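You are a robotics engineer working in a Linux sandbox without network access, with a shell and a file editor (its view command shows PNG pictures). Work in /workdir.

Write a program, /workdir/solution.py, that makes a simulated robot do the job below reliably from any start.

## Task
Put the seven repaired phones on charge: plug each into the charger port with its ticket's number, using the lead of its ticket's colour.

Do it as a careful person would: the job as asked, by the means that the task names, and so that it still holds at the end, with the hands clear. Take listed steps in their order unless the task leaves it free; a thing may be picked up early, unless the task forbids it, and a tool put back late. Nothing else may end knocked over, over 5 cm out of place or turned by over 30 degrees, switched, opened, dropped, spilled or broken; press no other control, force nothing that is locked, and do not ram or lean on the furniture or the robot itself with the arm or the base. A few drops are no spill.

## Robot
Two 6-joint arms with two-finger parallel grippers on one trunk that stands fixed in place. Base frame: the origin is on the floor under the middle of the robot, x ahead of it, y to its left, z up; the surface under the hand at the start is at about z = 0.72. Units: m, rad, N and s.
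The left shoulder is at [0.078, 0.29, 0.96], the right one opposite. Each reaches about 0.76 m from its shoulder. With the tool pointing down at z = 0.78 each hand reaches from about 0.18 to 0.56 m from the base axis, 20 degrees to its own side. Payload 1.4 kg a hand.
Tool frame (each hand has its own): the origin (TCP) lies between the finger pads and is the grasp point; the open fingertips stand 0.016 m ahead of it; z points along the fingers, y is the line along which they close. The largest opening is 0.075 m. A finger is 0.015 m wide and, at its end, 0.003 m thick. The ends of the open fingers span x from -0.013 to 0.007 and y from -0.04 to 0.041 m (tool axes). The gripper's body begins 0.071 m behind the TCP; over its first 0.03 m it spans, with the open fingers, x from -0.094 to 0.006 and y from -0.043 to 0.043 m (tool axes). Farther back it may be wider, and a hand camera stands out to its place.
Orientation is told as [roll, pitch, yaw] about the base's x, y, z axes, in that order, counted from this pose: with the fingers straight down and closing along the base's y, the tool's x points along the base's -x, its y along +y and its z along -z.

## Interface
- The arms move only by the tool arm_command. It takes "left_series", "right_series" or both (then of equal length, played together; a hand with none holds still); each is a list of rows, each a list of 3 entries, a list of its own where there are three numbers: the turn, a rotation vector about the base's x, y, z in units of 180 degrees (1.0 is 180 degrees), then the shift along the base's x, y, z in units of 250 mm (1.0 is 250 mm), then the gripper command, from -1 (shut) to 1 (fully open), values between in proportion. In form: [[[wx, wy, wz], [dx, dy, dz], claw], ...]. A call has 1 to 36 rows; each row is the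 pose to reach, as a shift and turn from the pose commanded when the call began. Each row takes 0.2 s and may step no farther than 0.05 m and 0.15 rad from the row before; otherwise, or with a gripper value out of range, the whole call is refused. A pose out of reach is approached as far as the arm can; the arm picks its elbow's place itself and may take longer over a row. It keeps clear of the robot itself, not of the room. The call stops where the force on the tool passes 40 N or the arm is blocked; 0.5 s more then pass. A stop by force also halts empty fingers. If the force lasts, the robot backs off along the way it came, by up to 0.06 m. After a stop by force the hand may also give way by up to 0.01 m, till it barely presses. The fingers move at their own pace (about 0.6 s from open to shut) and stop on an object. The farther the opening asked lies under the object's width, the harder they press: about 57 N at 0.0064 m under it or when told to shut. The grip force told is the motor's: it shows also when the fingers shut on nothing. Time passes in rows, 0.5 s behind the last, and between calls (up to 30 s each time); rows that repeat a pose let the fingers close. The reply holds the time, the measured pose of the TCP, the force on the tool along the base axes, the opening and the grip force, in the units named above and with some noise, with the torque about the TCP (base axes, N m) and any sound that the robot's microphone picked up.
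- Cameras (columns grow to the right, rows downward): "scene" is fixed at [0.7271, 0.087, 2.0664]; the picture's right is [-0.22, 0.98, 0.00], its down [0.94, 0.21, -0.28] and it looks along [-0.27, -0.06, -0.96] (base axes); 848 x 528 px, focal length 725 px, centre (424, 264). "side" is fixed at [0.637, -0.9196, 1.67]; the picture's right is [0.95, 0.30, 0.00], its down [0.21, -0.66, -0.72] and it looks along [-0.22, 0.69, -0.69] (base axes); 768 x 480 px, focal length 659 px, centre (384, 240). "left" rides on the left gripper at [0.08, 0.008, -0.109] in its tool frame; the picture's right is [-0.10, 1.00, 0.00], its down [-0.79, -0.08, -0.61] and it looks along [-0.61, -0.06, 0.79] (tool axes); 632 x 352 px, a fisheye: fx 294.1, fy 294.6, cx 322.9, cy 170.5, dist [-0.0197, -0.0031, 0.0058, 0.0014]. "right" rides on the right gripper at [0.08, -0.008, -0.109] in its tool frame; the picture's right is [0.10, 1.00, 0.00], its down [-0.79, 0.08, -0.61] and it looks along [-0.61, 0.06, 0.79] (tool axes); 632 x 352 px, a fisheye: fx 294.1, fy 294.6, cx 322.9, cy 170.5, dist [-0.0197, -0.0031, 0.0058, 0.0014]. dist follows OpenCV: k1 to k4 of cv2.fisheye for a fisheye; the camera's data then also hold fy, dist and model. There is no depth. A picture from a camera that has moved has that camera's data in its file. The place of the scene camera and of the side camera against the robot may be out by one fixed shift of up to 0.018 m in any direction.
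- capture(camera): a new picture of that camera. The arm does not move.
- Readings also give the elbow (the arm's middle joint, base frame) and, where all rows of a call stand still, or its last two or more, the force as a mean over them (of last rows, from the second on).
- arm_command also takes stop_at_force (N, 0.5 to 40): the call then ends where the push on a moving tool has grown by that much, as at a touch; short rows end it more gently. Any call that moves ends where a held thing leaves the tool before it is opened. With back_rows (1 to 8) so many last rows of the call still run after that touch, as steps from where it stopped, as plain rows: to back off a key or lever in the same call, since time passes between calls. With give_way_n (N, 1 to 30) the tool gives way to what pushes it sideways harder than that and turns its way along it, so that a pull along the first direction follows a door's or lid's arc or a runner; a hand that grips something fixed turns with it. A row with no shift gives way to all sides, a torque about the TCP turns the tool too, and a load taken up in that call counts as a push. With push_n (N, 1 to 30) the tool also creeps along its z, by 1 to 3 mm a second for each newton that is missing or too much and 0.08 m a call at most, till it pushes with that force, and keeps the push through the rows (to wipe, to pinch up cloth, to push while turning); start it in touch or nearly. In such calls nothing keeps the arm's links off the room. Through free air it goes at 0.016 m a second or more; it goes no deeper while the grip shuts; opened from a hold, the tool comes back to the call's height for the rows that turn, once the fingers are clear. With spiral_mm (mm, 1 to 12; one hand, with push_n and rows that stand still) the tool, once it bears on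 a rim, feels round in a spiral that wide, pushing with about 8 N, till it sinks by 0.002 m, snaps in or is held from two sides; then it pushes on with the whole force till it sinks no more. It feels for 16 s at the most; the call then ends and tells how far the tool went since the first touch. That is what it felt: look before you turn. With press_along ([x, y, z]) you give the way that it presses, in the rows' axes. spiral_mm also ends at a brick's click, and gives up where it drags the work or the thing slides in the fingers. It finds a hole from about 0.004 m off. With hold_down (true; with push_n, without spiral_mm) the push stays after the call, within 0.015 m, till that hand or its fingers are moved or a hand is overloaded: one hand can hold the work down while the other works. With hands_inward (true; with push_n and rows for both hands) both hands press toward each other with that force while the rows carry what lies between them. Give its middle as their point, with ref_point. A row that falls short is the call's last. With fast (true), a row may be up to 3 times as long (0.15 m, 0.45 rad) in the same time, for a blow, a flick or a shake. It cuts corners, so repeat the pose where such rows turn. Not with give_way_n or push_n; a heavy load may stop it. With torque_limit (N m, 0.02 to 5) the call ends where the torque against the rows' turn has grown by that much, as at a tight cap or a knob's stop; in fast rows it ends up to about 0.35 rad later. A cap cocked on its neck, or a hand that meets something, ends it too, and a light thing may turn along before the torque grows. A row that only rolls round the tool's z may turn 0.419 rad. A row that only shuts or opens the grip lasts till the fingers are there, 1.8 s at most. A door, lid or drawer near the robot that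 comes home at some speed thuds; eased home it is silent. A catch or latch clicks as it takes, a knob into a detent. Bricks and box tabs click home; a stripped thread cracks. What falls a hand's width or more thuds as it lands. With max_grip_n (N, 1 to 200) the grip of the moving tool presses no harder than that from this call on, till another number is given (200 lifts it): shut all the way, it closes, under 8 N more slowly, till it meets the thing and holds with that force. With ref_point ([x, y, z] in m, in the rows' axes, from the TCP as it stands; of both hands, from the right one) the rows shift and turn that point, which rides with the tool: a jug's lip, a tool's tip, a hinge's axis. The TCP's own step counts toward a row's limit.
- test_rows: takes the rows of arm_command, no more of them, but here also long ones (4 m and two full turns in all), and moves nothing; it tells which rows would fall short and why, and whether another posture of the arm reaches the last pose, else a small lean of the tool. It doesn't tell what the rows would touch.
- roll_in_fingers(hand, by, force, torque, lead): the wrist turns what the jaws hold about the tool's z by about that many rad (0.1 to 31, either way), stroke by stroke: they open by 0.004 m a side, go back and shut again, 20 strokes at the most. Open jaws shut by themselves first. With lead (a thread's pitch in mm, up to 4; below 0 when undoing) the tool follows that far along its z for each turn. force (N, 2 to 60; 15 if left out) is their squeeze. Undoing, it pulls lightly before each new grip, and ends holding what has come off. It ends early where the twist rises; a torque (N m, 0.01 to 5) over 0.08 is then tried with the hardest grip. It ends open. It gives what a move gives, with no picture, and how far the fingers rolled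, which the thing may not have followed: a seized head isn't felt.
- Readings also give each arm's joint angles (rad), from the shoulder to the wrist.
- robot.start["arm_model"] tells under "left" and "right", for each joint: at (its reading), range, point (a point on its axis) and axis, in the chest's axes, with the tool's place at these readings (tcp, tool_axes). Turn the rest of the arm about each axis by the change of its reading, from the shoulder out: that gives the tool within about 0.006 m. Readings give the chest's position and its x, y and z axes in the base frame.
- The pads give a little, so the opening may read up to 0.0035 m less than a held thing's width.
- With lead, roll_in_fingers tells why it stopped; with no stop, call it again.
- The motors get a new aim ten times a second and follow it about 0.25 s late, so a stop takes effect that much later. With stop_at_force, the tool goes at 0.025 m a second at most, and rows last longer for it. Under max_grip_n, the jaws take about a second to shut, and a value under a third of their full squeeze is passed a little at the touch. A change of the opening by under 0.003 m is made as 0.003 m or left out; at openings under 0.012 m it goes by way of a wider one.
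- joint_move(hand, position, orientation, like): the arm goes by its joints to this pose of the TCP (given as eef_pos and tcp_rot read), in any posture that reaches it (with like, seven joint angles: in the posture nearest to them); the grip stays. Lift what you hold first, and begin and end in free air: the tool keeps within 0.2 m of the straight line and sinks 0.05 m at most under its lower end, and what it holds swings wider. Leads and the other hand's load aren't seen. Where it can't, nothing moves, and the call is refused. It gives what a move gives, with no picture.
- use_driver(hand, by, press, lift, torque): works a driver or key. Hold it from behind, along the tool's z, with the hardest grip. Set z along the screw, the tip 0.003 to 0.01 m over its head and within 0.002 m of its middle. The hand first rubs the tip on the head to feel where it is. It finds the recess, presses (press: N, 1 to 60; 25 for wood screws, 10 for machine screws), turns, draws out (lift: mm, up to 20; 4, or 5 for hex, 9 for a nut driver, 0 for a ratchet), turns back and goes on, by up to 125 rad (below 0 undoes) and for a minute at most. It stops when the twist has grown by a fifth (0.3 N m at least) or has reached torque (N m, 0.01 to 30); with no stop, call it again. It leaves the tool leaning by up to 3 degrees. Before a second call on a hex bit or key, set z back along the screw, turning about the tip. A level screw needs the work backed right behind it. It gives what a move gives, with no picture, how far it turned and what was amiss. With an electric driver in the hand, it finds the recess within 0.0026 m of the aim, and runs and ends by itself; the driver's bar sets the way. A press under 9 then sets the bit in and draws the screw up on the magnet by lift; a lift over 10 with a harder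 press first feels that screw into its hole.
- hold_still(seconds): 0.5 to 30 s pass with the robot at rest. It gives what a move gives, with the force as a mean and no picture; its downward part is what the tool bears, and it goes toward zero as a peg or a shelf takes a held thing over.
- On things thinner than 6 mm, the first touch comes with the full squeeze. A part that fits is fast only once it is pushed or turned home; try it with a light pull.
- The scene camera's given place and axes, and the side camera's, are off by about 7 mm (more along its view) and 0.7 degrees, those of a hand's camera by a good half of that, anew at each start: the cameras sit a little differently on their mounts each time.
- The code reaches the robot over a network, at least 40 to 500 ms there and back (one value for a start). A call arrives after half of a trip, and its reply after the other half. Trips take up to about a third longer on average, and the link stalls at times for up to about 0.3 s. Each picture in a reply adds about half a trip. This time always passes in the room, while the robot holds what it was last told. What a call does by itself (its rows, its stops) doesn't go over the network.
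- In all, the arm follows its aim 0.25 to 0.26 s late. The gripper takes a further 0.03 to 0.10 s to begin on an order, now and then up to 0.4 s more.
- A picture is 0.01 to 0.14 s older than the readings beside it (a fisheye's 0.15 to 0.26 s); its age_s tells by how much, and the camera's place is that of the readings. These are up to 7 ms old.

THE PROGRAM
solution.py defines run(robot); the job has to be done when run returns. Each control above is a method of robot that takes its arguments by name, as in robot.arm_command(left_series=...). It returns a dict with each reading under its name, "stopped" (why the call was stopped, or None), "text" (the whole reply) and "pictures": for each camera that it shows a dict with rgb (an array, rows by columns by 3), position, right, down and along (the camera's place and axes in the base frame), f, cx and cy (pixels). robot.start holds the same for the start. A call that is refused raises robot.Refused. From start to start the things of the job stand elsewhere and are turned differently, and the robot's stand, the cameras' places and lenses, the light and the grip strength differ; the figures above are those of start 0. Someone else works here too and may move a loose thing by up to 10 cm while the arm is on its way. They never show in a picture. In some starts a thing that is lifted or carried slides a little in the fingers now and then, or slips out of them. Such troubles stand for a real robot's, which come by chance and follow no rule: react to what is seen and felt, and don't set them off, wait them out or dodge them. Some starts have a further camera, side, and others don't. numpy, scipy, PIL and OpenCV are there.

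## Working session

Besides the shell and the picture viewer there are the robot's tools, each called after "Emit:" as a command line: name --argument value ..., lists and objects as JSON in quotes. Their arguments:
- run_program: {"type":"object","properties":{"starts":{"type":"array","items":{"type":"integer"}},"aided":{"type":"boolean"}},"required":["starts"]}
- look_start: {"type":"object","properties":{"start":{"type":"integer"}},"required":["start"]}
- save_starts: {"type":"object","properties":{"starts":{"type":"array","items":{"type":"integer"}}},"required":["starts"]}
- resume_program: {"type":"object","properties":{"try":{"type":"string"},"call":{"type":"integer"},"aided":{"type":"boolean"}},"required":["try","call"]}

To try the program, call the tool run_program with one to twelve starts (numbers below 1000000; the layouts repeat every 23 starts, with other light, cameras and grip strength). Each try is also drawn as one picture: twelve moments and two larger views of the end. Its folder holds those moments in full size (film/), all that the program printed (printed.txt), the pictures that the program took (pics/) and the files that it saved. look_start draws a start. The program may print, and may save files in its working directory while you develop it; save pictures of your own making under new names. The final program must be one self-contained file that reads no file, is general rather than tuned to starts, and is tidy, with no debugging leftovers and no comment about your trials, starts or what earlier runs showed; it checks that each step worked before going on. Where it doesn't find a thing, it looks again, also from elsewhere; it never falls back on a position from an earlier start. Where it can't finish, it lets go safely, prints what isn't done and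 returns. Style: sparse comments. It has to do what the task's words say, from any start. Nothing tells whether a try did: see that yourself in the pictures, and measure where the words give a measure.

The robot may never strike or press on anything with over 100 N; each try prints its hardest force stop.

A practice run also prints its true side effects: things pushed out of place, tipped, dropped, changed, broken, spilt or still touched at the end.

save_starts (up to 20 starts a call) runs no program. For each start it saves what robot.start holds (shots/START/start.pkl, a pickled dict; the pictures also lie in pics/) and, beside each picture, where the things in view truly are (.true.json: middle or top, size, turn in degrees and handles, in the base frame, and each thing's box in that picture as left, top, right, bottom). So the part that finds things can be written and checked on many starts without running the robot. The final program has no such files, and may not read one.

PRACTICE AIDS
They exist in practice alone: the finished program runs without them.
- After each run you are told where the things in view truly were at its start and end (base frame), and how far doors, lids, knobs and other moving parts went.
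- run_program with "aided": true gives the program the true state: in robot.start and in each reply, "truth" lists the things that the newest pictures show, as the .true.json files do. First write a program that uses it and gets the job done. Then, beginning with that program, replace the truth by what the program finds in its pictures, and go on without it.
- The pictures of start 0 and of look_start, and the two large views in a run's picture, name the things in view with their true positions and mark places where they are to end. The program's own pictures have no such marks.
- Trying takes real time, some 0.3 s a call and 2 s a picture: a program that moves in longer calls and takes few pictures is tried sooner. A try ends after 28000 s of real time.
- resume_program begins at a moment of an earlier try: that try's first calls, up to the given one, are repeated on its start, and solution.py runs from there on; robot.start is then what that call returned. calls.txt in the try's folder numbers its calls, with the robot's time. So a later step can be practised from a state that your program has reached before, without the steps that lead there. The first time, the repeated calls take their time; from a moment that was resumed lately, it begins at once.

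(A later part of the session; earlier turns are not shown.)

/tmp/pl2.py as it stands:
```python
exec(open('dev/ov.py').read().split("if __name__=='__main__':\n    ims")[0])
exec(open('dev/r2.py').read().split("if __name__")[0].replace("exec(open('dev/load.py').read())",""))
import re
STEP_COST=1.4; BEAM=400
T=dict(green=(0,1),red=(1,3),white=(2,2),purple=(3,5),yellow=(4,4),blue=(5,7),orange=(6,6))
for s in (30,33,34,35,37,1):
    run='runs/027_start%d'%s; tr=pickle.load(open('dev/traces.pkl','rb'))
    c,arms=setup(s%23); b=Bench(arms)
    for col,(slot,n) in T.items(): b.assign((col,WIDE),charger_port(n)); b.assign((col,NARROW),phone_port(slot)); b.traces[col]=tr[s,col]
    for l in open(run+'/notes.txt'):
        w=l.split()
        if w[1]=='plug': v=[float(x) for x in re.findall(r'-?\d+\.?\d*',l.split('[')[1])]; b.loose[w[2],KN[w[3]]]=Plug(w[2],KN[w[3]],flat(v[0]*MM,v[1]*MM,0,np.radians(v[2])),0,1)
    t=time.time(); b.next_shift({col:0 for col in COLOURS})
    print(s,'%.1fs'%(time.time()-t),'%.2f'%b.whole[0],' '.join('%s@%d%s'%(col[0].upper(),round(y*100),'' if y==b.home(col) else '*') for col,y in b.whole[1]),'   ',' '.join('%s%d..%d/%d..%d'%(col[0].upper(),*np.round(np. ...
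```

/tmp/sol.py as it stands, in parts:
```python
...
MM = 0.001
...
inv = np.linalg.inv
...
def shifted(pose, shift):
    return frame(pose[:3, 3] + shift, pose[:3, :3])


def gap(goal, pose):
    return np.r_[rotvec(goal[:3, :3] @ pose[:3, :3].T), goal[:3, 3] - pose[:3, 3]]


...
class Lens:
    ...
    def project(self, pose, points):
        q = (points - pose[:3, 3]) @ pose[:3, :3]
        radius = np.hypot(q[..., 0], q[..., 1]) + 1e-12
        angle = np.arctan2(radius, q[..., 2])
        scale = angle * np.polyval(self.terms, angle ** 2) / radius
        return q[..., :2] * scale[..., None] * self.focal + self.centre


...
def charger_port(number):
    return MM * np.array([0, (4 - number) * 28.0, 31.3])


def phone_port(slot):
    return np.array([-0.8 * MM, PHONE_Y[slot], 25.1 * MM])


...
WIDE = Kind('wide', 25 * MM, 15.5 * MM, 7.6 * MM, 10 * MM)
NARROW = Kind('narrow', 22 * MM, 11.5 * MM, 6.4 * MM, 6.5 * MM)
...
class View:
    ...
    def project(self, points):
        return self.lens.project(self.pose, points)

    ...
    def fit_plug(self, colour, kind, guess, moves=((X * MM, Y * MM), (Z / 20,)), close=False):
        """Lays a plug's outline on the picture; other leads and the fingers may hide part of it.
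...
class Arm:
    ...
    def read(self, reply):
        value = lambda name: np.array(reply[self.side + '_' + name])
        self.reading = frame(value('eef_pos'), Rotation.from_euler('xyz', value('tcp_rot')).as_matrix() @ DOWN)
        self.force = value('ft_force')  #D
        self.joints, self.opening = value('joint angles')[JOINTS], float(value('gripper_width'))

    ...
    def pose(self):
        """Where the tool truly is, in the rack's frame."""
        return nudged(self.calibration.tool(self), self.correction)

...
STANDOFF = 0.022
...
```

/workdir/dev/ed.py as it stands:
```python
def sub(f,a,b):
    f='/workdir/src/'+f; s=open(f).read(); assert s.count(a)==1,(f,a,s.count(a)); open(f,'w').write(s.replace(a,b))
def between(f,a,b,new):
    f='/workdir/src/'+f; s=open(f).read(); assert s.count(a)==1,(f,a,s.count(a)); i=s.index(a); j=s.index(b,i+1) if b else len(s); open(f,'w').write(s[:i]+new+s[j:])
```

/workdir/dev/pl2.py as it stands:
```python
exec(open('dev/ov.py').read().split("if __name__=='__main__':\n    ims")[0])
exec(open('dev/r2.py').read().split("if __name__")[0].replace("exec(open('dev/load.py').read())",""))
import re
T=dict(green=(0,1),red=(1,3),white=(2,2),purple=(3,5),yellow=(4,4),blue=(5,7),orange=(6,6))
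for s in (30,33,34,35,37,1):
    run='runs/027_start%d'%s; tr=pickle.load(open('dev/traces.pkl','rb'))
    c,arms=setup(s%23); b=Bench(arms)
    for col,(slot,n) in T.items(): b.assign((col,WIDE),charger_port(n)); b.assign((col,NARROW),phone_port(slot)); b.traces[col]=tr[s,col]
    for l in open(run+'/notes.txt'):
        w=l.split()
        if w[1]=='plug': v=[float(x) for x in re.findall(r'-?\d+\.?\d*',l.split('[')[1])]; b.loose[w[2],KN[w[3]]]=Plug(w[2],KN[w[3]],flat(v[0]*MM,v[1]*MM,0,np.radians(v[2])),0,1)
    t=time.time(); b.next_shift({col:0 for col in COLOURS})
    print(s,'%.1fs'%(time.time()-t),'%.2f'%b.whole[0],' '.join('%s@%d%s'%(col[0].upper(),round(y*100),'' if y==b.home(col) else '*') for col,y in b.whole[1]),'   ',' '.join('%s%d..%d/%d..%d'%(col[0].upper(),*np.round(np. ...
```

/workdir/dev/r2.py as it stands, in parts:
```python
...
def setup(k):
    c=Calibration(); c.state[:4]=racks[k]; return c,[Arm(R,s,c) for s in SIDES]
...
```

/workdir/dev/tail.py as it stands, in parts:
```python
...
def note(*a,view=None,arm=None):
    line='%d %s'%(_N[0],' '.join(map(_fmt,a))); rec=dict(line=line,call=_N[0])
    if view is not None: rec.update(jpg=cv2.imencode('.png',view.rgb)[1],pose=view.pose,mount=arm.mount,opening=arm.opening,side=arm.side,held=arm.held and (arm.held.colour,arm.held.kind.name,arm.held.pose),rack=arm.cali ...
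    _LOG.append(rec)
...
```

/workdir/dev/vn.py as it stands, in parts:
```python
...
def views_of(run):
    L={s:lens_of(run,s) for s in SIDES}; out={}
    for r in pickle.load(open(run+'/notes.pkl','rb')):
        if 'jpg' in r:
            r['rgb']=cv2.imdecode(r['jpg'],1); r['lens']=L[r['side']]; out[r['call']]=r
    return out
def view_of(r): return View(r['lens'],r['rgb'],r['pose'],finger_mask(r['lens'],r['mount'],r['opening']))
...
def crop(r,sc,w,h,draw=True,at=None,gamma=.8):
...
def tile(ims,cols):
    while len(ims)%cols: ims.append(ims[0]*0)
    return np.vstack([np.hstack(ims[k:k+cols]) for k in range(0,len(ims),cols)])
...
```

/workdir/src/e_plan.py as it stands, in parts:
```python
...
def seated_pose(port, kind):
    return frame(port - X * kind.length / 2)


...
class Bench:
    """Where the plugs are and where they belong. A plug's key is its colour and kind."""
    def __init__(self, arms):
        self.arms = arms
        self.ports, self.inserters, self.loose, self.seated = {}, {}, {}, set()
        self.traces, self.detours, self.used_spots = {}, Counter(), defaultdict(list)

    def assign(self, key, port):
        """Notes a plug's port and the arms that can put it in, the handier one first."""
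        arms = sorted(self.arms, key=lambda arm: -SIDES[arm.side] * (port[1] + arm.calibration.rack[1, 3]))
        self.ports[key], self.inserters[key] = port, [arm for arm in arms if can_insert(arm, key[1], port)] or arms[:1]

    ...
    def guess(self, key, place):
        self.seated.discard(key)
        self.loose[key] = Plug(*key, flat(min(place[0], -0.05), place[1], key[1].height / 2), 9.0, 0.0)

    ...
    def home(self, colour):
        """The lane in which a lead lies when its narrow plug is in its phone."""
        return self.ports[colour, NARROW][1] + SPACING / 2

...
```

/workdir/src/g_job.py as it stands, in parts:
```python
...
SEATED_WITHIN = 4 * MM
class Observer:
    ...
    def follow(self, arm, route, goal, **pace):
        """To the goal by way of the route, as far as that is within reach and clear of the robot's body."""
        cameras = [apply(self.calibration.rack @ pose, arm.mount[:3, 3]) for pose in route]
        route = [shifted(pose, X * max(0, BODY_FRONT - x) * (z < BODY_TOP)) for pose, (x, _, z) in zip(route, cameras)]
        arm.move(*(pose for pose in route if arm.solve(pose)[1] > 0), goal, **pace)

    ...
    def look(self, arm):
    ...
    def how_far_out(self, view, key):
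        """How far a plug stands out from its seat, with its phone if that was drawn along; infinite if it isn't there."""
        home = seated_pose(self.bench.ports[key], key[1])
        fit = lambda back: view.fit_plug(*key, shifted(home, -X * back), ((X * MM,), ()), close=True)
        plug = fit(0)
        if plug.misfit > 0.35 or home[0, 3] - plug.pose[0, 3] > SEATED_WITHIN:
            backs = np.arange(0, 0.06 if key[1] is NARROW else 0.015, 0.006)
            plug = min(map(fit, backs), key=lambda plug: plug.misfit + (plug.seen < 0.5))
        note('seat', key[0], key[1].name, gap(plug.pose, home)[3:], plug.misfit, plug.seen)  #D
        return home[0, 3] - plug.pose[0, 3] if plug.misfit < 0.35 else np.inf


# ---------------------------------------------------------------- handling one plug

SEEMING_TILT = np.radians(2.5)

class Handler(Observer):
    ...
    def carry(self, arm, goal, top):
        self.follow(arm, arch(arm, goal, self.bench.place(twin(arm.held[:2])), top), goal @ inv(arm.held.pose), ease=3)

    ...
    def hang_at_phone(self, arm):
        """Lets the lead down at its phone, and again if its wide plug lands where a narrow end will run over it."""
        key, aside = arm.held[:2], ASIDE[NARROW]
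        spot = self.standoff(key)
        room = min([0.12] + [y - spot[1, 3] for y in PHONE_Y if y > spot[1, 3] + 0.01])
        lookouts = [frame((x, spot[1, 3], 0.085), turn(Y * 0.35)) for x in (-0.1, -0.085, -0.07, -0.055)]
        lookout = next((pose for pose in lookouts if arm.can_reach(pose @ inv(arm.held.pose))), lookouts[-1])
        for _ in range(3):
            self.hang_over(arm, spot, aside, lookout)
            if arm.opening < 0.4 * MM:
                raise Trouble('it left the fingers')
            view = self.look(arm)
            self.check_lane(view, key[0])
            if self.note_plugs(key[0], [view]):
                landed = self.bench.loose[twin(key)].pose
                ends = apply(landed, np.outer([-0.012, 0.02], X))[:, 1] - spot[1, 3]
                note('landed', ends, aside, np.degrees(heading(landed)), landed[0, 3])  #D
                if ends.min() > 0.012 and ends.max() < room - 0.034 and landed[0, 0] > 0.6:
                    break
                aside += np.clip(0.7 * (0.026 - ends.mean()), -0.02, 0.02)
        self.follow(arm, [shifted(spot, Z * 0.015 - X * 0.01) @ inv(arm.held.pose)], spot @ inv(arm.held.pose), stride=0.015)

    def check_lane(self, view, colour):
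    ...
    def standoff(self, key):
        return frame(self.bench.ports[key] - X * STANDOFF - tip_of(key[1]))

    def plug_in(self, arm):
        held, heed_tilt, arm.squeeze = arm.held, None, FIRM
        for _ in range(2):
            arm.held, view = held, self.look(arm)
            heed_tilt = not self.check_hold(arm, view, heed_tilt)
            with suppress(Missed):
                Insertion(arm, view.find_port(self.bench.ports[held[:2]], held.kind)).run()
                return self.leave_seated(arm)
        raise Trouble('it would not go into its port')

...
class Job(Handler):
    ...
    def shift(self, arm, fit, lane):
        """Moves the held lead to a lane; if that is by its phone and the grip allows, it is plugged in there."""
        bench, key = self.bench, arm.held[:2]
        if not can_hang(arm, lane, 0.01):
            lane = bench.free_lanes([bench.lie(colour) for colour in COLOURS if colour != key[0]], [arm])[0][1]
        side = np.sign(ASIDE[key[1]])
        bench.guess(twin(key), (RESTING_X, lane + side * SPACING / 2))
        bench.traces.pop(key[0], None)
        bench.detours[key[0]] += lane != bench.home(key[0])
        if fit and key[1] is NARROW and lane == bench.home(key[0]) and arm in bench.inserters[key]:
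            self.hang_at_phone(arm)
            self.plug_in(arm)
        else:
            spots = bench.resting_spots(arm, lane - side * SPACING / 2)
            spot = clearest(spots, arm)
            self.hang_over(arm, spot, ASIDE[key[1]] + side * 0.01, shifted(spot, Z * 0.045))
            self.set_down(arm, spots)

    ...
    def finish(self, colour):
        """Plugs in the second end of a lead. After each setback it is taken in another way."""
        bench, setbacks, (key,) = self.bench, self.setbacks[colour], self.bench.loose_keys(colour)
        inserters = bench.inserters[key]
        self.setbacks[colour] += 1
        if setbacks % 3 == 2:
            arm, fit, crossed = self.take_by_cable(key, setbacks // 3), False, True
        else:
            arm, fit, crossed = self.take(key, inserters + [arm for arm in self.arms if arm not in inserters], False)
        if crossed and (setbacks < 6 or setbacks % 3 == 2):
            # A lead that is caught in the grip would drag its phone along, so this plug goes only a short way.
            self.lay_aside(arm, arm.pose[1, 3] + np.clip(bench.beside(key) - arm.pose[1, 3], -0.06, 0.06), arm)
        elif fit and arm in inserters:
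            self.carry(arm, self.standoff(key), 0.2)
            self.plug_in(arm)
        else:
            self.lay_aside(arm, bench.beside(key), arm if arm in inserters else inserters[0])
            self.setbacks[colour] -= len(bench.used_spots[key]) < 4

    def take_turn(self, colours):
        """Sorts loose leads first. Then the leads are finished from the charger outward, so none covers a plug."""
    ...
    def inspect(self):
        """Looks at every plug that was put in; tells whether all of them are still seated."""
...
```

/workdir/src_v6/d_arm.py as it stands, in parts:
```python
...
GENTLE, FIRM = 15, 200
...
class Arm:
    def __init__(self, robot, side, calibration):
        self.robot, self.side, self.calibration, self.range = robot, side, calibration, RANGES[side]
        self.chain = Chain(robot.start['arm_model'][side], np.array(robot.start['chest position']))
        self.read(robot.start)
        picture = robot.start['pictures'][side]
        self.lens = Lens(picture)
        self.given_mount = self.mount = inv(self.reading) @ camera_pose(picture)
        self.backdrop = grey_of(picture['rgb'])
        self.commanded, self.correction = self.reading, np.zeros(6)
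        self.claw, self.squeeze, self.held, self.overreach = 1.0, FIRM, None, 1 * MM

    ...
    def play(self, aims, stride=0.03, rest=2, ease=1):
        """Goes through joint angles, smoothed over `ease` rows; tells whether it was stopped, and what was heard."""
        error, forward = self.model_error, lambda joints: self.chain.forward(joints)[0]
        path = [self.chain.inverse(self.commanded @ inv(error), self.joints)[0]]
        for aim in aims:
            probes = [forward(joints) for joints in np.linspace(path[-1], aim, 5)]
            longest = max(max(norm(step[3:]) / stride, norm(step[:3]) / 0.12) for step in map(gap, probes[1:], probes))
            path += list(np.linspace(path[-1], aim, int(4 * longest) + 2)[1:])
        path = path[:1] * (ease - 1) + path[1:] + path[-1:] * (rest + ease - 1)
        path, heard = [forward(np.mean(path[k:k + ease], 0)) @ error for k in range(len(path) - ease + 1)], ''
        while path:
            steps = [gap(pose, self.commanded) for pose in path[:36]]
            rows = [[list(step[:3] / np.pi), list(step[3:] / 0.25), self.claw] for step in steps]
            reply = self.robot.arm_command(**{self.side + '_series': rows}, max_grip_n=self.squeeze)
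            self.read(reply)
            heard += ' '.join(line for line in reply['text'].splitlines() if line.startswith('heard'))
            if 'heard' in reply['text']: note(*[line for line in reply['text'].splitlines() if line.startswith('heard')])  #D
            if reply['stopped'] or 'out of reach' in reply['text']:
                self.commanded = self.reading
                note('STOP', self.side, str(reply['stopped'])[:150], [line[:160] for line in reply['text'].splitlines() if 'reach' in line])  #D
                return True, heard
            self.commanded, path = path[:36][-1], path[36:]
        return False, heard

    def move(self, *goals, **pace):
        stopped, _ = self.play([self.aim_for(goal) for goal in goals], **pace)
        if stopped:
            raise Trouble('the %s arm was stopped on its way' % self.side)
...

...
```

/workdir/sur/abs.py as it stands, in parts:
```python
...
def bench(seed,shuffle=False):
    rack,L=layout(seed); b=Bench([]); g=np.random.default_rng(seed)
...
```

```bash
cd /workdir && sed -n '/    def recover/,/^# ---/p;/def inspect/,$p' src/g_job.py && cat > /tmp/t.py <<'E'
exec(open('dev/pl2.py').read().split("for s in (30")[0])
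# seat check and lane check on stored pictures
class J(Job):
    def __init__(s,k):
        s.calibration,s.arms=setup(k); s.bench=Bench(s.arms)
        for col,(slot,n) in T.items(): s.bench.assign((col,WIDE),charger_port(n)); s.bench.assign((col,NARROW),phone_port(slot))
for run,col in (('runs/025_start33','white'),('runs/025_start34','blue')):
    j=J(0); V=views_of(run)
    for l in open(run+'/notes.txt'):
        w=l.split()
        if w[1]=='seat' and w[2]==col and w[3]=='narrow': print(l.strip(),'->',j.how_far_out(view_of(V[int(w[0])]),(col,NARROW)))
E
python3 /tmp/t.py
```

```text
    def recover(self):
        """Lays down what is still held and lifts the hands clear."""
        for arm in self.arms:
            held, place = arm.held, (arm.pose @ arm.held.pose)[:2, 3] if arm.held else None
            if held:
                self.bench.guess(held[:2], place)
                self.disturbed = True
                with suppress(Trouble):
                    if arm.opening > 0.4 * MM:
                        arm.move(shifted(arm.pose, X * min(0, -0.05 - place[0])), stride=0.01, rest=0)
                        anchored = twin(held[:2]) in self.bench.seated
                        self.lay_aside(arm, self.bench.beside(held[:2]) if anchored else place[1], arm if anchored else None)
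            if arm.held or arm.pose[2, 3] < 0.05:
                with suppress(Trouble):
                    self.let_go(arm, 10 * MM)
                for key in self.bench.loose_keys(held.colour) if held else ():
                    self.search(key, 4)


# ---------------------------------------------------------------- the job
    def inspect(self):
        """Looks at every plug that was put in; tells whether all of them are still seated."""
        view, all_seated = None, True
        for key in sorted(self.bench.seated, key=lambda key: self.bench.ports[key][1]):
            port = self.bench.ports[key]
            outs = [self.how_far_out(view, key) if view and abs(view.pose[1, 3] - port[1]) < 0.09 else np.inf]
            for x, y, z in ((-0.06, 0.03, 0.11), (-0.04, 0, 0.08), (-0.07, -0.03, 0.12)):
                if min(outs) > SEATED_WITHIN:
                    view = self.look_from(self.arm_for(port[1]), x, port[1] + y, z, WORKING_LEAN)
                    outs.append(self.how_far_out(view, key))
            out, second = sorted(outs + [np.inf])[:2]
            if out > SEATED_WITHIN:
                note('== unseated', key[0], key[1].name, outs)  #D
                view, all_seated = None, False
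                self.bench.guess(key, port[:2] - (0.06, 0))
                if out < key[1].shell + 3 * MM or second < out + 4 * MM:
                    with suppress(Trouble):
                        self.press_home(key, out)
                    self.recover()
        return all_seated

    def unfinished(self):
        return [colour for colour in COLOURS if self.bench.loose_keys(colour)
                and self.turns[colour] < MOST_TURNS_PER_LEAD and self.turns.total() < MOST_TURNS]

    def work(self):
        self.locate_rack()
        self.survey()
        for _ in range(INSPECTIONS):
            while colours := self.unfinished():
                self.take_turn(colours)
            if self.inspect():
                break
        self.make_way(None)
413 seat white narrow [-10.5   0.    0. ]mm 0.63 0.736 -> inf
415 seat white narrow [-9.5  0.   0. ]mm 0.8226 0.6457 -> inf
417 seat white narrow [-9.6  0.   0. ]mm 0.4934 0.9102 -> inf
469 seat blue narrow [10.6  0.   0. ]mm 0.5863 0.8594 -> inf
471 seat blue narrow [10.6  0.   0. ]mm 0.9524 0.7536 -> inf
473 seat blue narrow [10.2  0.   0. ]mm 1.001 0.7068 -> inf
475 seat blue narrow [8.5 0.  0. ]mm 0.7356 0.7776 -> inf
```

```bash
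cd /workdir && cat >> /tmp/t.py <<'E'
ims=[]
for run,col,calls in (('runs/025_start33','white',(413,415,417)),('runs/025_start34','blue',(471,473,475))):
    V=views_of(run)
    for c in calls:
        v=view_of(V[c]); home=seated_pose(j.bench.ports[col,NARROW],NARROW)
        print(c,' '.join('%d:%.2f/%.1f'%((home[0,3]-p.pose[0,3])*1e3,p.misfit,p.seen) for p in (v.fit_plug(col,NARROW,shifted(home,-X*b),((X*MM,),()),close=True) for b in np.arange(0,.06,.006))))
        ims.append(crop(V[c],2.5,200,150,at=v.project(home[:3,3]-X*.01)))
cv2.imwrite('v/a.png',tile(ims,3))
E
python3 /tmp/t.py | tail -6
```

```text
413 10:0.63/0.7 10:0.65/0.7 10:0.65/0.7 10:0.58/0.7 10:0.58/0.7 10:0.71/0.7 9:0.78/0.7 44:1.00/1.0 53:1.00/1.0 59:1.00/1.0
415 9:0.82/0.6 10:0.69/0.7 10:0.68/0.7 10:0.66/0.7 10:0.66/0.7 9:0.87/0.7 9:0.80/0.6 41:1.07/1.0 52:1.00/1.0 61:1.00/0.8
417 9:0.49/0.9 9:0.54/0.9 9:0.52/0.9 9:0.52/0.9 9:0.53/0.9 8:0.71/0.8 8:0.70/0.7 57:0.01/0.0 58:0.01/0.0 58:0.00/0.0
471 -10:0.95/0.8 -10:0.96/0.8 -10:0.96/0.8 -6:0.88/0.7 -6:0.76/0.5 -6:0.61/0.4 35:1.00/0.8 14:0.99/0.3 53:1.00/1.0 59:1.00/1.0
473 -10:1.00/0.7 -11:0.97/0.7 -10:1.00/0.7 -7:0.84/0.6 -7:0.69/0.4 -4:0.89/0.3 35:1.00/0.8 16:0.99/0.3 52:1.00/1.0 58:1.00/1.0
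475 -8:0.74/0.8 -8:0.70/0.8 -8:0.70/0.8 -4:0.65/0.7 -4:0.53/0.5 -4:0.59/0.3 35:1.00/0.9 65:0.08/0.0 65:0.02/0.0 65:0.01/0.0
```

View /workdir/v/a.png

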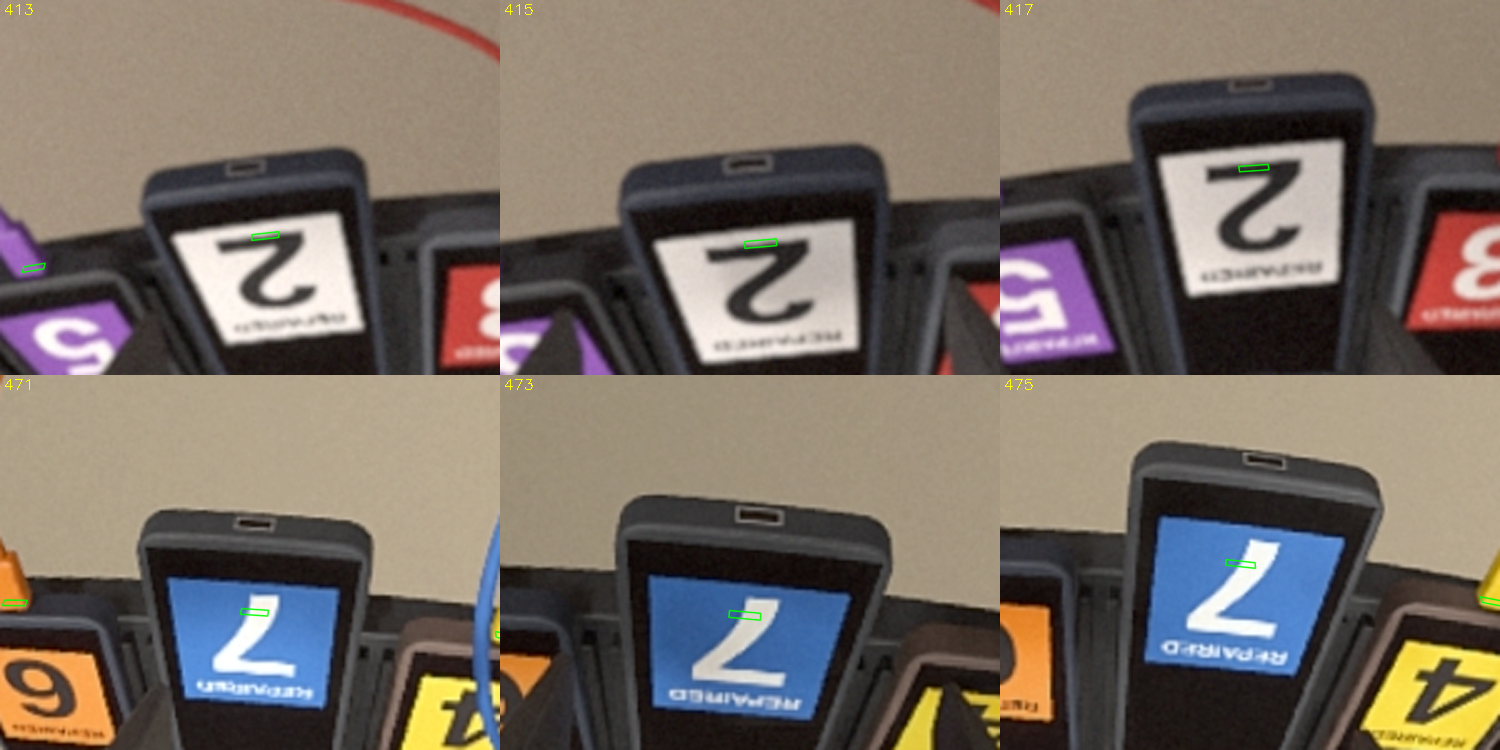

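```bash
cd /workdir && python3 - <<'E'
exec(open('dev/ed.py').read())
between('g_job.py',"        plug = fit(0)\n","\n\n# ---------------------------------------------------------------- handling",'''        good = lambda plug: plug.misfit < 0.35 and plug.seen > 0.35
        plug = fit(0)
        if not good(plug) or home[0, 3] - plug.pose[0, 3] > SEATED_WITHIN:
            backs = np.arange(0, 0.045 if key[1] is NARROW else 0.015, 0.009)
            plug = min(map(fit, backs), key=lambda plug: (not good(plug), plug.misfit))
        note('seat', key[0], key[1].name, gap(plug.pose, home)[3:], plug.misfit, plug.seen)  #D
        return home[0, 3] - plug.pose[0, 3] if good(plug) else np.inf
''')
sub('g_job.py','''        elif fit and arm in inserters:
            self.carry(arm, self.standoff(key), 0.2)
            self.plug_in(arm)
''','''        elif fit and arm in inserters:
            self.bring_to_port(arm)
            self.plug_in(arm)
''')
sub('g_job.py','''    def plug_in(self, arm):
''','''    def bring_to_port(self, arm):
        """Carries the held plug to its port. A phone that its plug has drawn out of its bay is eased back on the way."""
        key = arm.held[:2]
        spot, drawn = self.standoff(key), key in self.bench.pulled_out and key[1] is NARROW
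        self.carry(arm, shifted(spot, -X * 0.025 * drawn), 0.2)
        if drawn:
            self.look(arm)
            route = [(-0.025, 0.012, 0), (STANDOFF + MM, 0.012, 0), (0, 0.012, 0), (0, 0, 0)]
            arm.move(*(shifted(spot, shift) @ inv(arm.held.pose) for shift in route), stride=0.006)

    def plug_in(self, arm):
''')
sub('e_plan.py',"self.ports, self.inserters, self.loose, self.seated = {}, {}, {}, set()","self.ports, self.inserters, self.loose, self.seated, self.pulled_out = {}, {}, {}, set(), set()")
sub('g_job.py',"                self.bench.guess(key, port[:2] - (0.06, 0))\n","                self.bench.guess(key, port[:2] - (0.06, 0))\n                self.bench.pulled_out.add(key)\n")
sub('g_job.py','''        if fit and key[1] is NARROW and lane == bench.home(key[0]) and arm in bench.inserters[key]:
            self.hang_at_phone(arm)
            self.plug_in(arm)
''','''        if fit and key[1] is NARROW and lane == bench.home(key[0]) and arm in bench.inserters[key]:
            self.hang_at_phone(arm)
            self.plug_in(arm)
''')
sub('g_job.py',"        self.follow(arm, [shifted(spot, Z * 0.015 - X * 0.01) @ inv(arm.held.pose)], spot @ inv(arm.held.pose), stride=0.015)\n",
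'''        if key in self.bench.pulled_out:
            return self.bring_to_port(arm)
        self.follow(arm, [shifted(spot, Z * 0.015 - X * 0.01) @ inv(arm.held.pose)], spot @ inv(arm.held.pose), stride=0.015)
''')
sub('d_arm.py',"self.claw, self.squeeze, self.held, self.overreach = 1.0, FIRM, None, 1 * MM","self.claw, self.squeeze, self.held, self.overreach, self.popped = 1.0, FIRM, None, 1 * MM, False")
sub('d_arm.py',"            if 'heard' in reply['text']: note(","            self.popped |= 'pop' in heard\n            if 'heard' in reply['text']: note(")
sub('g_job.py','''                self.take_turn(colours)
''','''                self.take_turn(colours)
                if any(arm.popped for arm in self.arms):
                    self.inspect()
''')
sub('g_job.py','''        view, all_seated = None, True
''','''        view, all_seated = None, True
        for arm in self.arms:
            arm.popped = False
''')
E
grep -h "heard" runs/025_start33/notes.txt | sort -k2 | awk '{$1="";print}' | uniq -c; grep -h ' seat ' runs/025_start3[3-6]/notes.txt runs/024_start31/notes.txt | awk '{print $NF, $(NF-1)}' | sort -n | head -5; dev/build.sh && python3 dev/lint.py
```

```text
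      2  heard: pop
     14  heard: snap
0.4138 0.08901
0.43 0.02935
0.4361 0.02845
0.4437 0.09177
0.604 0.03683
built
unused: []
unused defs: ['__getattr__']
```

Emit:
run_program --starts '[60,52,53,57,58,56,48,66]'

```text
start 60: the program ran to its end; ended at 1596 s after 609 calls; force stops 0; side effects: none; picture: runs/028_start60/film.png
truly, at the start (base frame, m): green lead middle [0.352, 0.051, 0.722]; wide green plug middle [0.48, 0.046, 0.724], turned -103.0 degrees; narrow green plug middle [0.472, -0.001, 0.723], turned -103.0 degrees; red lead middle [0.377, 0.259, 0.722]; wide red plug middle [0.497, 0.213, 0.724], turned -122.0 degrees; narrow red plug middle [0.472, 0.172, 0.723], turned -122.0 degrees; white lead middle [0.308, -0.184, 0.723]; wide white plug middle [0.415, -0.205, 0.724], turned -117.0 degrees; narrow white plug middle [0.439, -0.245, 0.723], turned -111.0 degrees; purple lead middle [0.357, -0.549, 0.722]; wide purple plug middle [0.455, -0.465, 0.724], turned -60.0 degrees; narrow purple plug middle [0.479, -0.507, 0.723], turned -60.0 degrees; yellow lead middle [0.331, -0.331, 0.722]; wide yellow plug middle [0.459, -0.311, 0.724], turned -92.0 degrees; narrow yellow plug middle [0.457, -0.359, 0.723], turned -92.0 degrees; blue lead middle [0.27, 0.125, 0.722]
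truly, at the end (base frame, m): green lead middle [0.446, 0.082, 0.746]; wide green plug middle [0.527, -0.079, 0.754], turned -90.0 degrees; narrow green plug middle [0.529, 0.24, 0.746], turned -90.0 degrees; red lead middle [0.449, 0.009, 0.743]; wide red plug middle [0.528, -0.135, 0.753], turned -90.0 degrees; narrow red plug middle [0.529, 0.158, 0.746], turned -90.0 degrees; white lead middle [0.428, -0.013, 0.732]; wide white plug middle [0.528, -0.107, 0.753], turned -90.0 degrees; narrow white plug middle [0.529, 0.076, 0.746], turned -90.0 degrees; purple lead middle [0.429, -0.102, 0.733]; wide purple plug middle [0.528, -0.191, 0.753], turned -91.0 degrees; narrow purple plug middle [0.528, -0.008, 0.746], turned -86.0 degrees; yellow lead middle [0.405, -0.246, 0.732]; wide yellow plug middle [0.528, -0.163, 0.753], turned -90.0 degrees; narrow yellow plug middle [0.529, -0.32, 0.746], turned -90.0 degrees; blue lead middle [0.405, -0.329, 0.733]
real 1569 s

start 52: the program ran to its end; ended at 1799 s after 760 calls; force stops 0; side effects: charge green lead a is still touched; picture: runs/028_start52/film.png
truly, at the start (base frame, m): green lead middle [0.331, -0.053, 0.722]; wide green plug middle [0.438, 0.018, 0.724], turned -65.0 degrees; narrow green plug middle [0.454, -0.019, 0.723], turned -73.0 degrees; red lead middle [0.351, 0.241, 0.723]; wide red plug middle [0.475, 0.271, 0.724], turned -89.0 degrees; narrow red plug middle [0.481, 0.222, 0.724], turned -90.0 degrees; white lead middle [0.3, -0.245, 0.723]; wide white plug middle [0.427, -0.206, 0.724], turned -81.0 degrees; narrow white plug middle [0.424, -0.25, 0.723], turned -84.0 degrees; purple lead middle [0.336, -0.487, 0.722]; wide purple plug middle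 [0.45, -0.425, 0.724], turned -72.0 degrees; narrow purple plug middle [0.464, -0.471, 0.723], turned -72.0 degrees; yellow lead middle [0.359, -0.317, 0.723]; wide yellow plug middle [0.488, -0.322, 0.724], turned -104.0 degrees; narrow yellow plug middle [0.478, -0.369, 0.723], turned -104.0 degrees; blue lead middle [0.38, 0.216, 0.724]
truly, at the end (base frame, m): green lead middle [0.387, 0.196, 0.733]; wide green plug middle [0.389, 0.049, 0.75], turned -144.0 degrees; narrow green plug middle [0.529, 0.24, 0.746], turned -90.0 degrees; red lead middle [0.329, 0.122, 0.729]; wide red plug middle [0.473, 0.028, 0.728], turned 53.0 degrees; narrow red plug middle [0.363, 0.166, 0.726], turned 91.0 degrees; white lead middle [0.429, -0.015, 0.733]; wide white plug middle [0.529, -0.107, 0.753], turned -90.0 degrees; narrow white plug middle [0.529, 0.076, 0.746], turned -90.0 degrees; purple lead middle [0.429, -0.101, 0.735]; wide purple plug middle [0.528, -0.191, 0.753], turned -90.0 degrees; narrow purple plug middle [0.528, -0.007, 0.746], turned -89.0 degrees; yellow lead middle [0.423, -0.241, 0.734]; wide yellow plug middle [0.528, -0.163, 0.753], turned 90.0 degrees; narrow yellow plug middle [0.529, -0.32, 0.746], turned 90.0 degrees; blue lead middle [0.406, -0.332, 0.732]
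call cap
real 1702 s

start 53: the program ran to its end; ended at 1954 s after 760 calls; force stops 0; side effects: charge red lead a is still touched; picture: runs/028_start53/film.png
truly, at the start (base frame, m): green lead middle [0.36, 0.05, 0.722]; wide green plug middle [0.482, 0.093, 0.724], turned -82.0 degrees; narrow green plug middle [0.49, 0.045, 0.723], turned -82.0 degrees; red lead middle [0.358, 0.295, 0.722]; wide red plug middle [0.485, 0.277, 0.724], turned -109.0 degrees; narrow red plug middle [0.47, 0.232, 0.723], turned -109.0 degrees; white lead middle [0.376, -0.251, 0.724]; wide white plug middle [0.473, -0.166, 0.724], turned -57.0 degrees; narrow white plug middle [0.498, -0.207, 0.723], turned -58.0 degrees; purple lead middle [0.369, -0.386, 0.724]; wide purple plug middle [0.485, -0.434, 0.724], turned -123.0 degrees; narrow purple plug middle [0.464, -0.478, 0.723], turned -121.0 degrees; yellow lead middle [0.344, -0.365, 0.724]; wide yellow plug middle [0.458, -0.309, 0.724], turned -78.0 degrees; narrow yellow plug middle [0.475, -0.354, 0.724], turned -77.0 degrees; blue lead middle [0.294, 0.13, 0.722]
truly, at the end (base frame, m): green lead middle [0.375, 0.325, 0.727]; wide green plug middle [0.462, 0.334, 0.724], turned -117.0 degrees; narrow green plug middle [0.529, 0.29, 0.746], turned -90.0 degrees; red lead middle [0.403, 0.156, 0.733]; wide red plug middle [0.452, 0.034, 0.751], turned -129.0 degrees; narrow red plug middle [0.529, 0.208, 0.746], turned -90.0 degrees; white lead middle [0.429, 0.041, 0.733]; wide white plug middle [0.528, -0.057, 0.753], turned -90.0 degrees; narrow white plug middle [0.529, 0.126, 0.746], turned -90.0 degrees; purple lead middle [0.444, -0.059, 0.738]; wide purple plug middle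 [0.528, -0.141, 0.753], turned -90.0 degrees; narrow purple plug middle [0.528, 0.044, 0.745], turned -89.0 degrees; yellow lead middle [0.406, -0.196, 0.731]; wide yellow plug middle [0.528, -0.113, 0.753], turned -90.0 degrees; narrow yellow plug middle [0.529, -0.27, 0.746], turned -90.0 degrees; blue lead middle [0.406, -0.28, 0.733]
call cap
real 1845 s

start 57: the program ran to its end; ended at 1103 s after 420 calls; force stops 0; side effects: none; picture: runs/028_start57/film.png
truly, at the start (base frame, m): green lead middle [0.333, 0.106, 0.724]; wide green plug middle [0.459, 0.097, 0.724], turned -107.0 degrees; narrow green plug middle [0.451, 0.048, 0.723], turned -105.0 degrees; red lead middle [0.307, 0.245, 0.722]; wide red plug middle [0.406, 0.328, 0.724], turned -60.0 degrees; narrow red plug middle [0.43, 0.286, 0.723], turned -60.0 degrees; white lead middle [0.368, -0.052, 0.723]; wide white plug middle [0.495, -0.097, 0.724], turned -120.0 degrees; narrow white plug middle [0.461, -0.133, 0.724], turned -118.0 degrees; purple lead middle [0.33, -0.365, 0.722]; wide purple plug middle [0.459, -0.369, 0.724], turned -102.0 degrees; narrow purple plug middle [0.449, -0.416, 0.723], turned -102.0 degrees; yellow lead middle [0.349, -0.199, 0.722]; wide yellow plug middle [0.477, -0.209, 0.724], turned -105.0 degrees; narrow yellow plug middle [0.465, -0.256, 0.723], turned -106.0 degrees; blue lead middle [0.292, 0.124, 0.723]
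truly, at the end (base frame, m): green lead middle [0.441, 0.18, 0.746]; wide green plug middle [0.529, 0.021, 0.753], turned -90.0 degrees; narrow green plug middle [0.529, 0.34, 0.746], turned -90.0 degrees; red lead middle [0.446, 0.111, 0.747]; wide red plug middle [0.529, -0.035, 0.753], turned -90.0 degrees; narrow red plug middle [0.529, 0.258, 0.746], turned -90.0 degrees; white lead middle [0.43, 0.087, 0.734]; wide white plug middle [0.528, -0.007, 0.753], turned -90.0 degrees; narrow white plug middle [0.529, 0.176, 0.746], turned -90.0 degrees; purple lead middle [0.429, -0.001, 0.735]; wide purple plug middle [0.528, -0.091, 0.753], turned -90.0 degrees; narrow purple plug middle [0.529, 0.094, 0.746], turned -90.0 degrees; yellow lead middle [0.406, -0.146, 0.732]; wide yellow plug middle [0.528, -0.063, 0.753], turned -90.0 degrees; narrow yellow plug middle [0.529, -0.22, 0.746], turned -90.0 degrees; blue lead middle [0.406, -0.23, 0.733]
real 1102 s

start 58: the program ran to its end; ended at 979 s after 417 calls; force stops 0; side effects: none; picture: runs/028_start58/film.png
truly, at the start (base frame, m): green lead middle [0.265, 0.123, 0.722]; wide green plug middle [0.389, 0.087, 0.724], turned -117.0 degrees; narrow green plug middle [0.367, 0.045, 0.723], turned -117.0 degrees; red lead middle [0.229, 0.337, 0.722]; wide red plug middle [0.358, 0.329, 0.724], turned -104.0 degrees; narrow red plug middle [0.346, 0.282, 0.723], turned -104.0 degrees; white lead middle [0.218, -0.205, 0.723]; wide white plug middle [0.342, -0.168, 0.724], turned -84.0 degrees; narrow white plug middle [0.346, -0.216, 0.723], turned -84.0 degrees; purple lead middle [0.166, -0.355, 0.721]; wide purple plug middle [0.295, -0.358, 0.724], turned -102.0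 degrees; narrow purple plug middle [0.285, -0.405, 0.723], turned -102.0 degrees; yellow lead middle [0.247, -0.286, 0.723]; wide yellow plug middle [0.375, -0.303, 0.724], turned -108.0 degrees; narrow yellow plug middle [0.36, -0.348, 0.723], turned -109.0 degrees; blue lead middle [0.179, 0.203, 0.722]
truly, at the end (base frame, m): green lead middle [0.343, 0.13, 0.746]; wide green plug middle [0.429, -0.029, 0.753], turned -90.0 degrees; narrow green plug middle [0.429, 0.29, 0.746], turned -90.0 degrees; red lead middle [0.346, 0.06, 0.747]; wide red plug middle [0.428, -0.085, 0.753], turned -90.0 degrees; narrow red plug middle [0.429, 0.208, 0.746], turned -90.0 degrees; white lead middle [0.329, 0.036, 0.734]; wide white plug middle [0.428, -0.057, 0.753], turned -91.0 degrees; narrow white plug middle [0.429, 0.126, 0.746], turned -90.0 degrees; purple lead middle [0.329, -0.05, 0.735]; wide purple plug middle [0.428, -0.141, 0.753], turned -90.0 degrees; narrow purple plug middle [0.429, 0.044, 0.746], turned -90.0 degrees; yellow lead middle [0.305, -0.196, 0.732]; wide yellow plug middle [0.428, -0.113, 0.753], turned -90.0 degrees; narrow yellow plug middle [0.429, -0.27, 0.746], turned -90.0 degrees; blue lead middle [0.305, -0.279, 0.733]
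real 1026 s

start 56: the program ran to its end; ended at 1225 s after 482 calls; force stops 0; side effects: none; picture: runs/028_start56/film.png
truly, at the start (base frame, m): green lead middle [0.302, 0.093, 0.722]; wide green plug middle [0.425, 0.134, 0.724], turned -82.0 degrees; narrow green plug middle [0.431, 0.087, 0.723], turned -82.0 degrees; red lead middle [0.303, 0.311, 0.723]; wide red plug middle [0.41, 0.381, 0.724], turned -62.0 degrees; narrow red plug middle [0.43, 0.337, 0.723], turned -71.0 degrees; white lead middle [0.283, -0.123, 0.723]; wide white plug middle [0.402, -0.076, 0.725], turned -79.0 degrees; narrow white plug middle [0.413, -0.122, 0.723], turned -80.0 degrees; purple lead middle [0.323, -0.291, 0.722]; wide purple plug middle [0.452, -0.299, 0.724], turned -104.0 degrees; narrow purple plug middle [0.441, -0.346, 0.723], turned -104.0 degrees; yellow lead middle [0.273, -0.158, 0.723]; wide yellow plug middle [0.403, -0.177, 0.724], turned -100.0 degrees; narrow yellow plug middle [0.383, -0.219, 0.723], turned -108.0 degrees; blue lead middle [0.285, 0.229, 0.722]
truly, at the end (base frame, m): green lead middle [0.393, 0.23, 0.746]; wide green plug middle [0.479, 0.071, 0.753], turned -90.0 degrees; narrow green plug middle [0.479, 0.39, 0.746], turned -90.0 degrees; red lead middle [0.396, 0.16, 0.747]; wide red plug middle [0.479, 0.015, 0.753], turned -90.0 degrees; narrow red plug middle [0.479, 0.308, 0.746], turned -90.0 degrees; white lead middle [0.377, 0.133, 0.735]; wide white plug middle [0.479, 0.043, 0.753], turned 90.0 degrees; narrow white plug middle [0.479, 0.226, 0.746], turned 90.0 degrees; purple lead middle [0.379, 0.05, 0.734]; wide purple plug middle [0.478, -0.041, 0.753], turned -90.0 degrees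; narrow purple plug middle [0.479, 0.144, 0.746], turned -90.0 degrees; yellow lead middle [0.356, -0.097, 0.732]; wide yellow plug middle [0.478, -0.013, 0.753], turned -90.0 degrees; narrow yellow plug middle [0.479, -0.17, 0.746], turned -90.0 degrees; blue lead middle [0.356, -0.18, 0.733]
real 1212 s

start 48: the program ran to its end; ended at 2010 s after 760 calls; force stops 1, the hardest at 40 N; side effects: charge phone is still touched; picture: runs/028_start48/film.png
truly, at the start (base frame, m): green lead middle [0.339, 0.097, 0.723]; wide green plug middle [0.447, 0.168, 0.724], turned -68.0 degrees; narrow green plug middle [0.465, 0.123, 0.723], turned -67.0 degrees; red lead middle [0.317, 0.309, 0.722]; wide red plug middle [0.421, 0.385, 0.724], turned -65.0 degrees; narrow red plug middle [0.442, 0.342, 0.723], turned -66.0 degrees; white lead middle [0.352, -0.051, 0.723]; wide white plug middle [0.472, -0.067, 0.724], turned -110.0 degrees; narrow white plug middle [0.472, -0.116, 0.723], turned -111.0 degrees; purple lead middle [0.373, -0.338, 0.722]; wide purple plug middle [0.49, -0.284, 0.724], turned -76.0 degrees; narrow purple plug middle [0.502, -0.331, 0.723], turned -76.0 degrees; yellow lead middle [0.368, -0.213, 0.722]; wide yellow plug middle [0.488, -0.166, 0.724], turned -79.0 degrees; narrow yellow plug middle [0.497, -0.214, 0.723], turned -80.0 degrees; blue lead middle [0.323, 0.277, 0.723]
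truly, at the end (base frame, m): green lead middle [0.368, 0.401, 0.727]; wide green plug middle [0.445, 0.425, 0.724], turned -106.0 degrees; narrow green plug middle [0.529, 0.39, 0.746], turned -90.0 degrees; red lead middle [0.372, 0.305, 0.727]; wide red plug middle [0.454, 0.346, 0.724], turned -96.0 degrees; narrow red plug middle [0.529, 0.308, 0.746], turned -90.0 degrees; white lead middle [0.466, 0.172, 0.728]; wide white plug middle [0.463, 0.315, 0.726], turned -162.0 degrees; narrow white plug middle [0.447, 0.199, 0.726], turned 99.0 degrees; purple lead middle [0.431, 0.046, 0.734]; wide purple plug middle [0.528, -0.041, 0.753], turned -90.0 degrees; narrow purple plug middle [0.529, 0.144, 0.746], turned -90.0 degrees; yellow lead middle [0.406, -0.096, 0.732]; wide yellow plug middle [0.528, -0.013, 0.753], turned -90.0 degrees; narrow yellow plug middle [0.529, -0.17, 0.746], turned -90.0 degrees; blue lead middle [0.405, -0.18, 0.733]
call cap
real 1796 s

start 66: the program ran to its end; ended at 1212 s after 486 calls; force stops 0; side effects: none; picture: runs/028_start66/film.png
truly, at the start (base frame, m): green lead middle [0.297, 0.209, 0.723]; wide green plug middle [0.416, 0.208, 0.724], turned -103.0 degrees; narrow green plug middle [0.427, 0.165, 0.723], turned -100.0 degrees; red lead middle [0.381, 0.34, 0.723]; wide red plug middle [0.484, 0.419, 0.724], turned -63.0 degrees; narrow red plug middle [0.503, 0.377, 0.723], turned -68.0 degrees; white lead middle [0.366, -0.016, 0.722]; wide white plug middle [0.495, -0.021, 0.724], turned -103.0 degrees; narrow white plug middle [0.485, -0.068, 0.723], turned -103.0 degrees; purple lead middle [0.344, -0.312, 0.722]; wide purple plug middle [0.467, -0.271, 0.724], turned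 -83.0 degrees; narrow purple plug middle [0.474, -0.319, 0.723], turned -83.0 degrees; yellow lead middle [0.376, -0.151, 0.722]; wide yellow plug middle [0.501, -0.116, 0.724], turned -85.0 degrees; narrow yellow plug middle [0.505, -0.164, 0.723], turned -85.0 degrees; blue lead middle [0.35, 0.278, 0.723]
truly, at the end (base frame, m): green lead middle [0.465, 0.279, 0.745]; wide green plug middle [0.529, 0.121, 0.753], turned 90.0 degrees; narrow green plug middle [0.529, 0.44, 0.746], turned 90.0 degrees; red lead middle [0.446, 0.21, 0.748]; wide red plug middle [0.529, 0.065, 0.753], turned -90.0 degrees; narrow red plug middle [0.529, 0.358, 0.746], turned -90.0 degrees; white lead middle [0.429, 0.185, 0.734]; wide white plug middle [0.528, 0.093, 0.753], turned -91.0 degrees; narrow white plug middle [0.529, 0.276, 0.746], turned -90.0 degrees; purple lead middle [0.43, 0.1, 0.733]; wide purple plug middle [0.528, 0.009, 0.753], turned -90.0 degrees; narrow purple plug middle [0.529, 0.194, 0.746], turned -90.0 degrees; yellow lead middle [0.405, -0.046, 0.732]; wide yellow plug middle [0.528, 0.037, 0.753], turned -90.0 degrees; narrow yellow plug middle [0.528, -0.12, 0.746], turned -90.0 degrees; blue lead middle [0.406, -0.13, 0.733]
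real 1212 s
```

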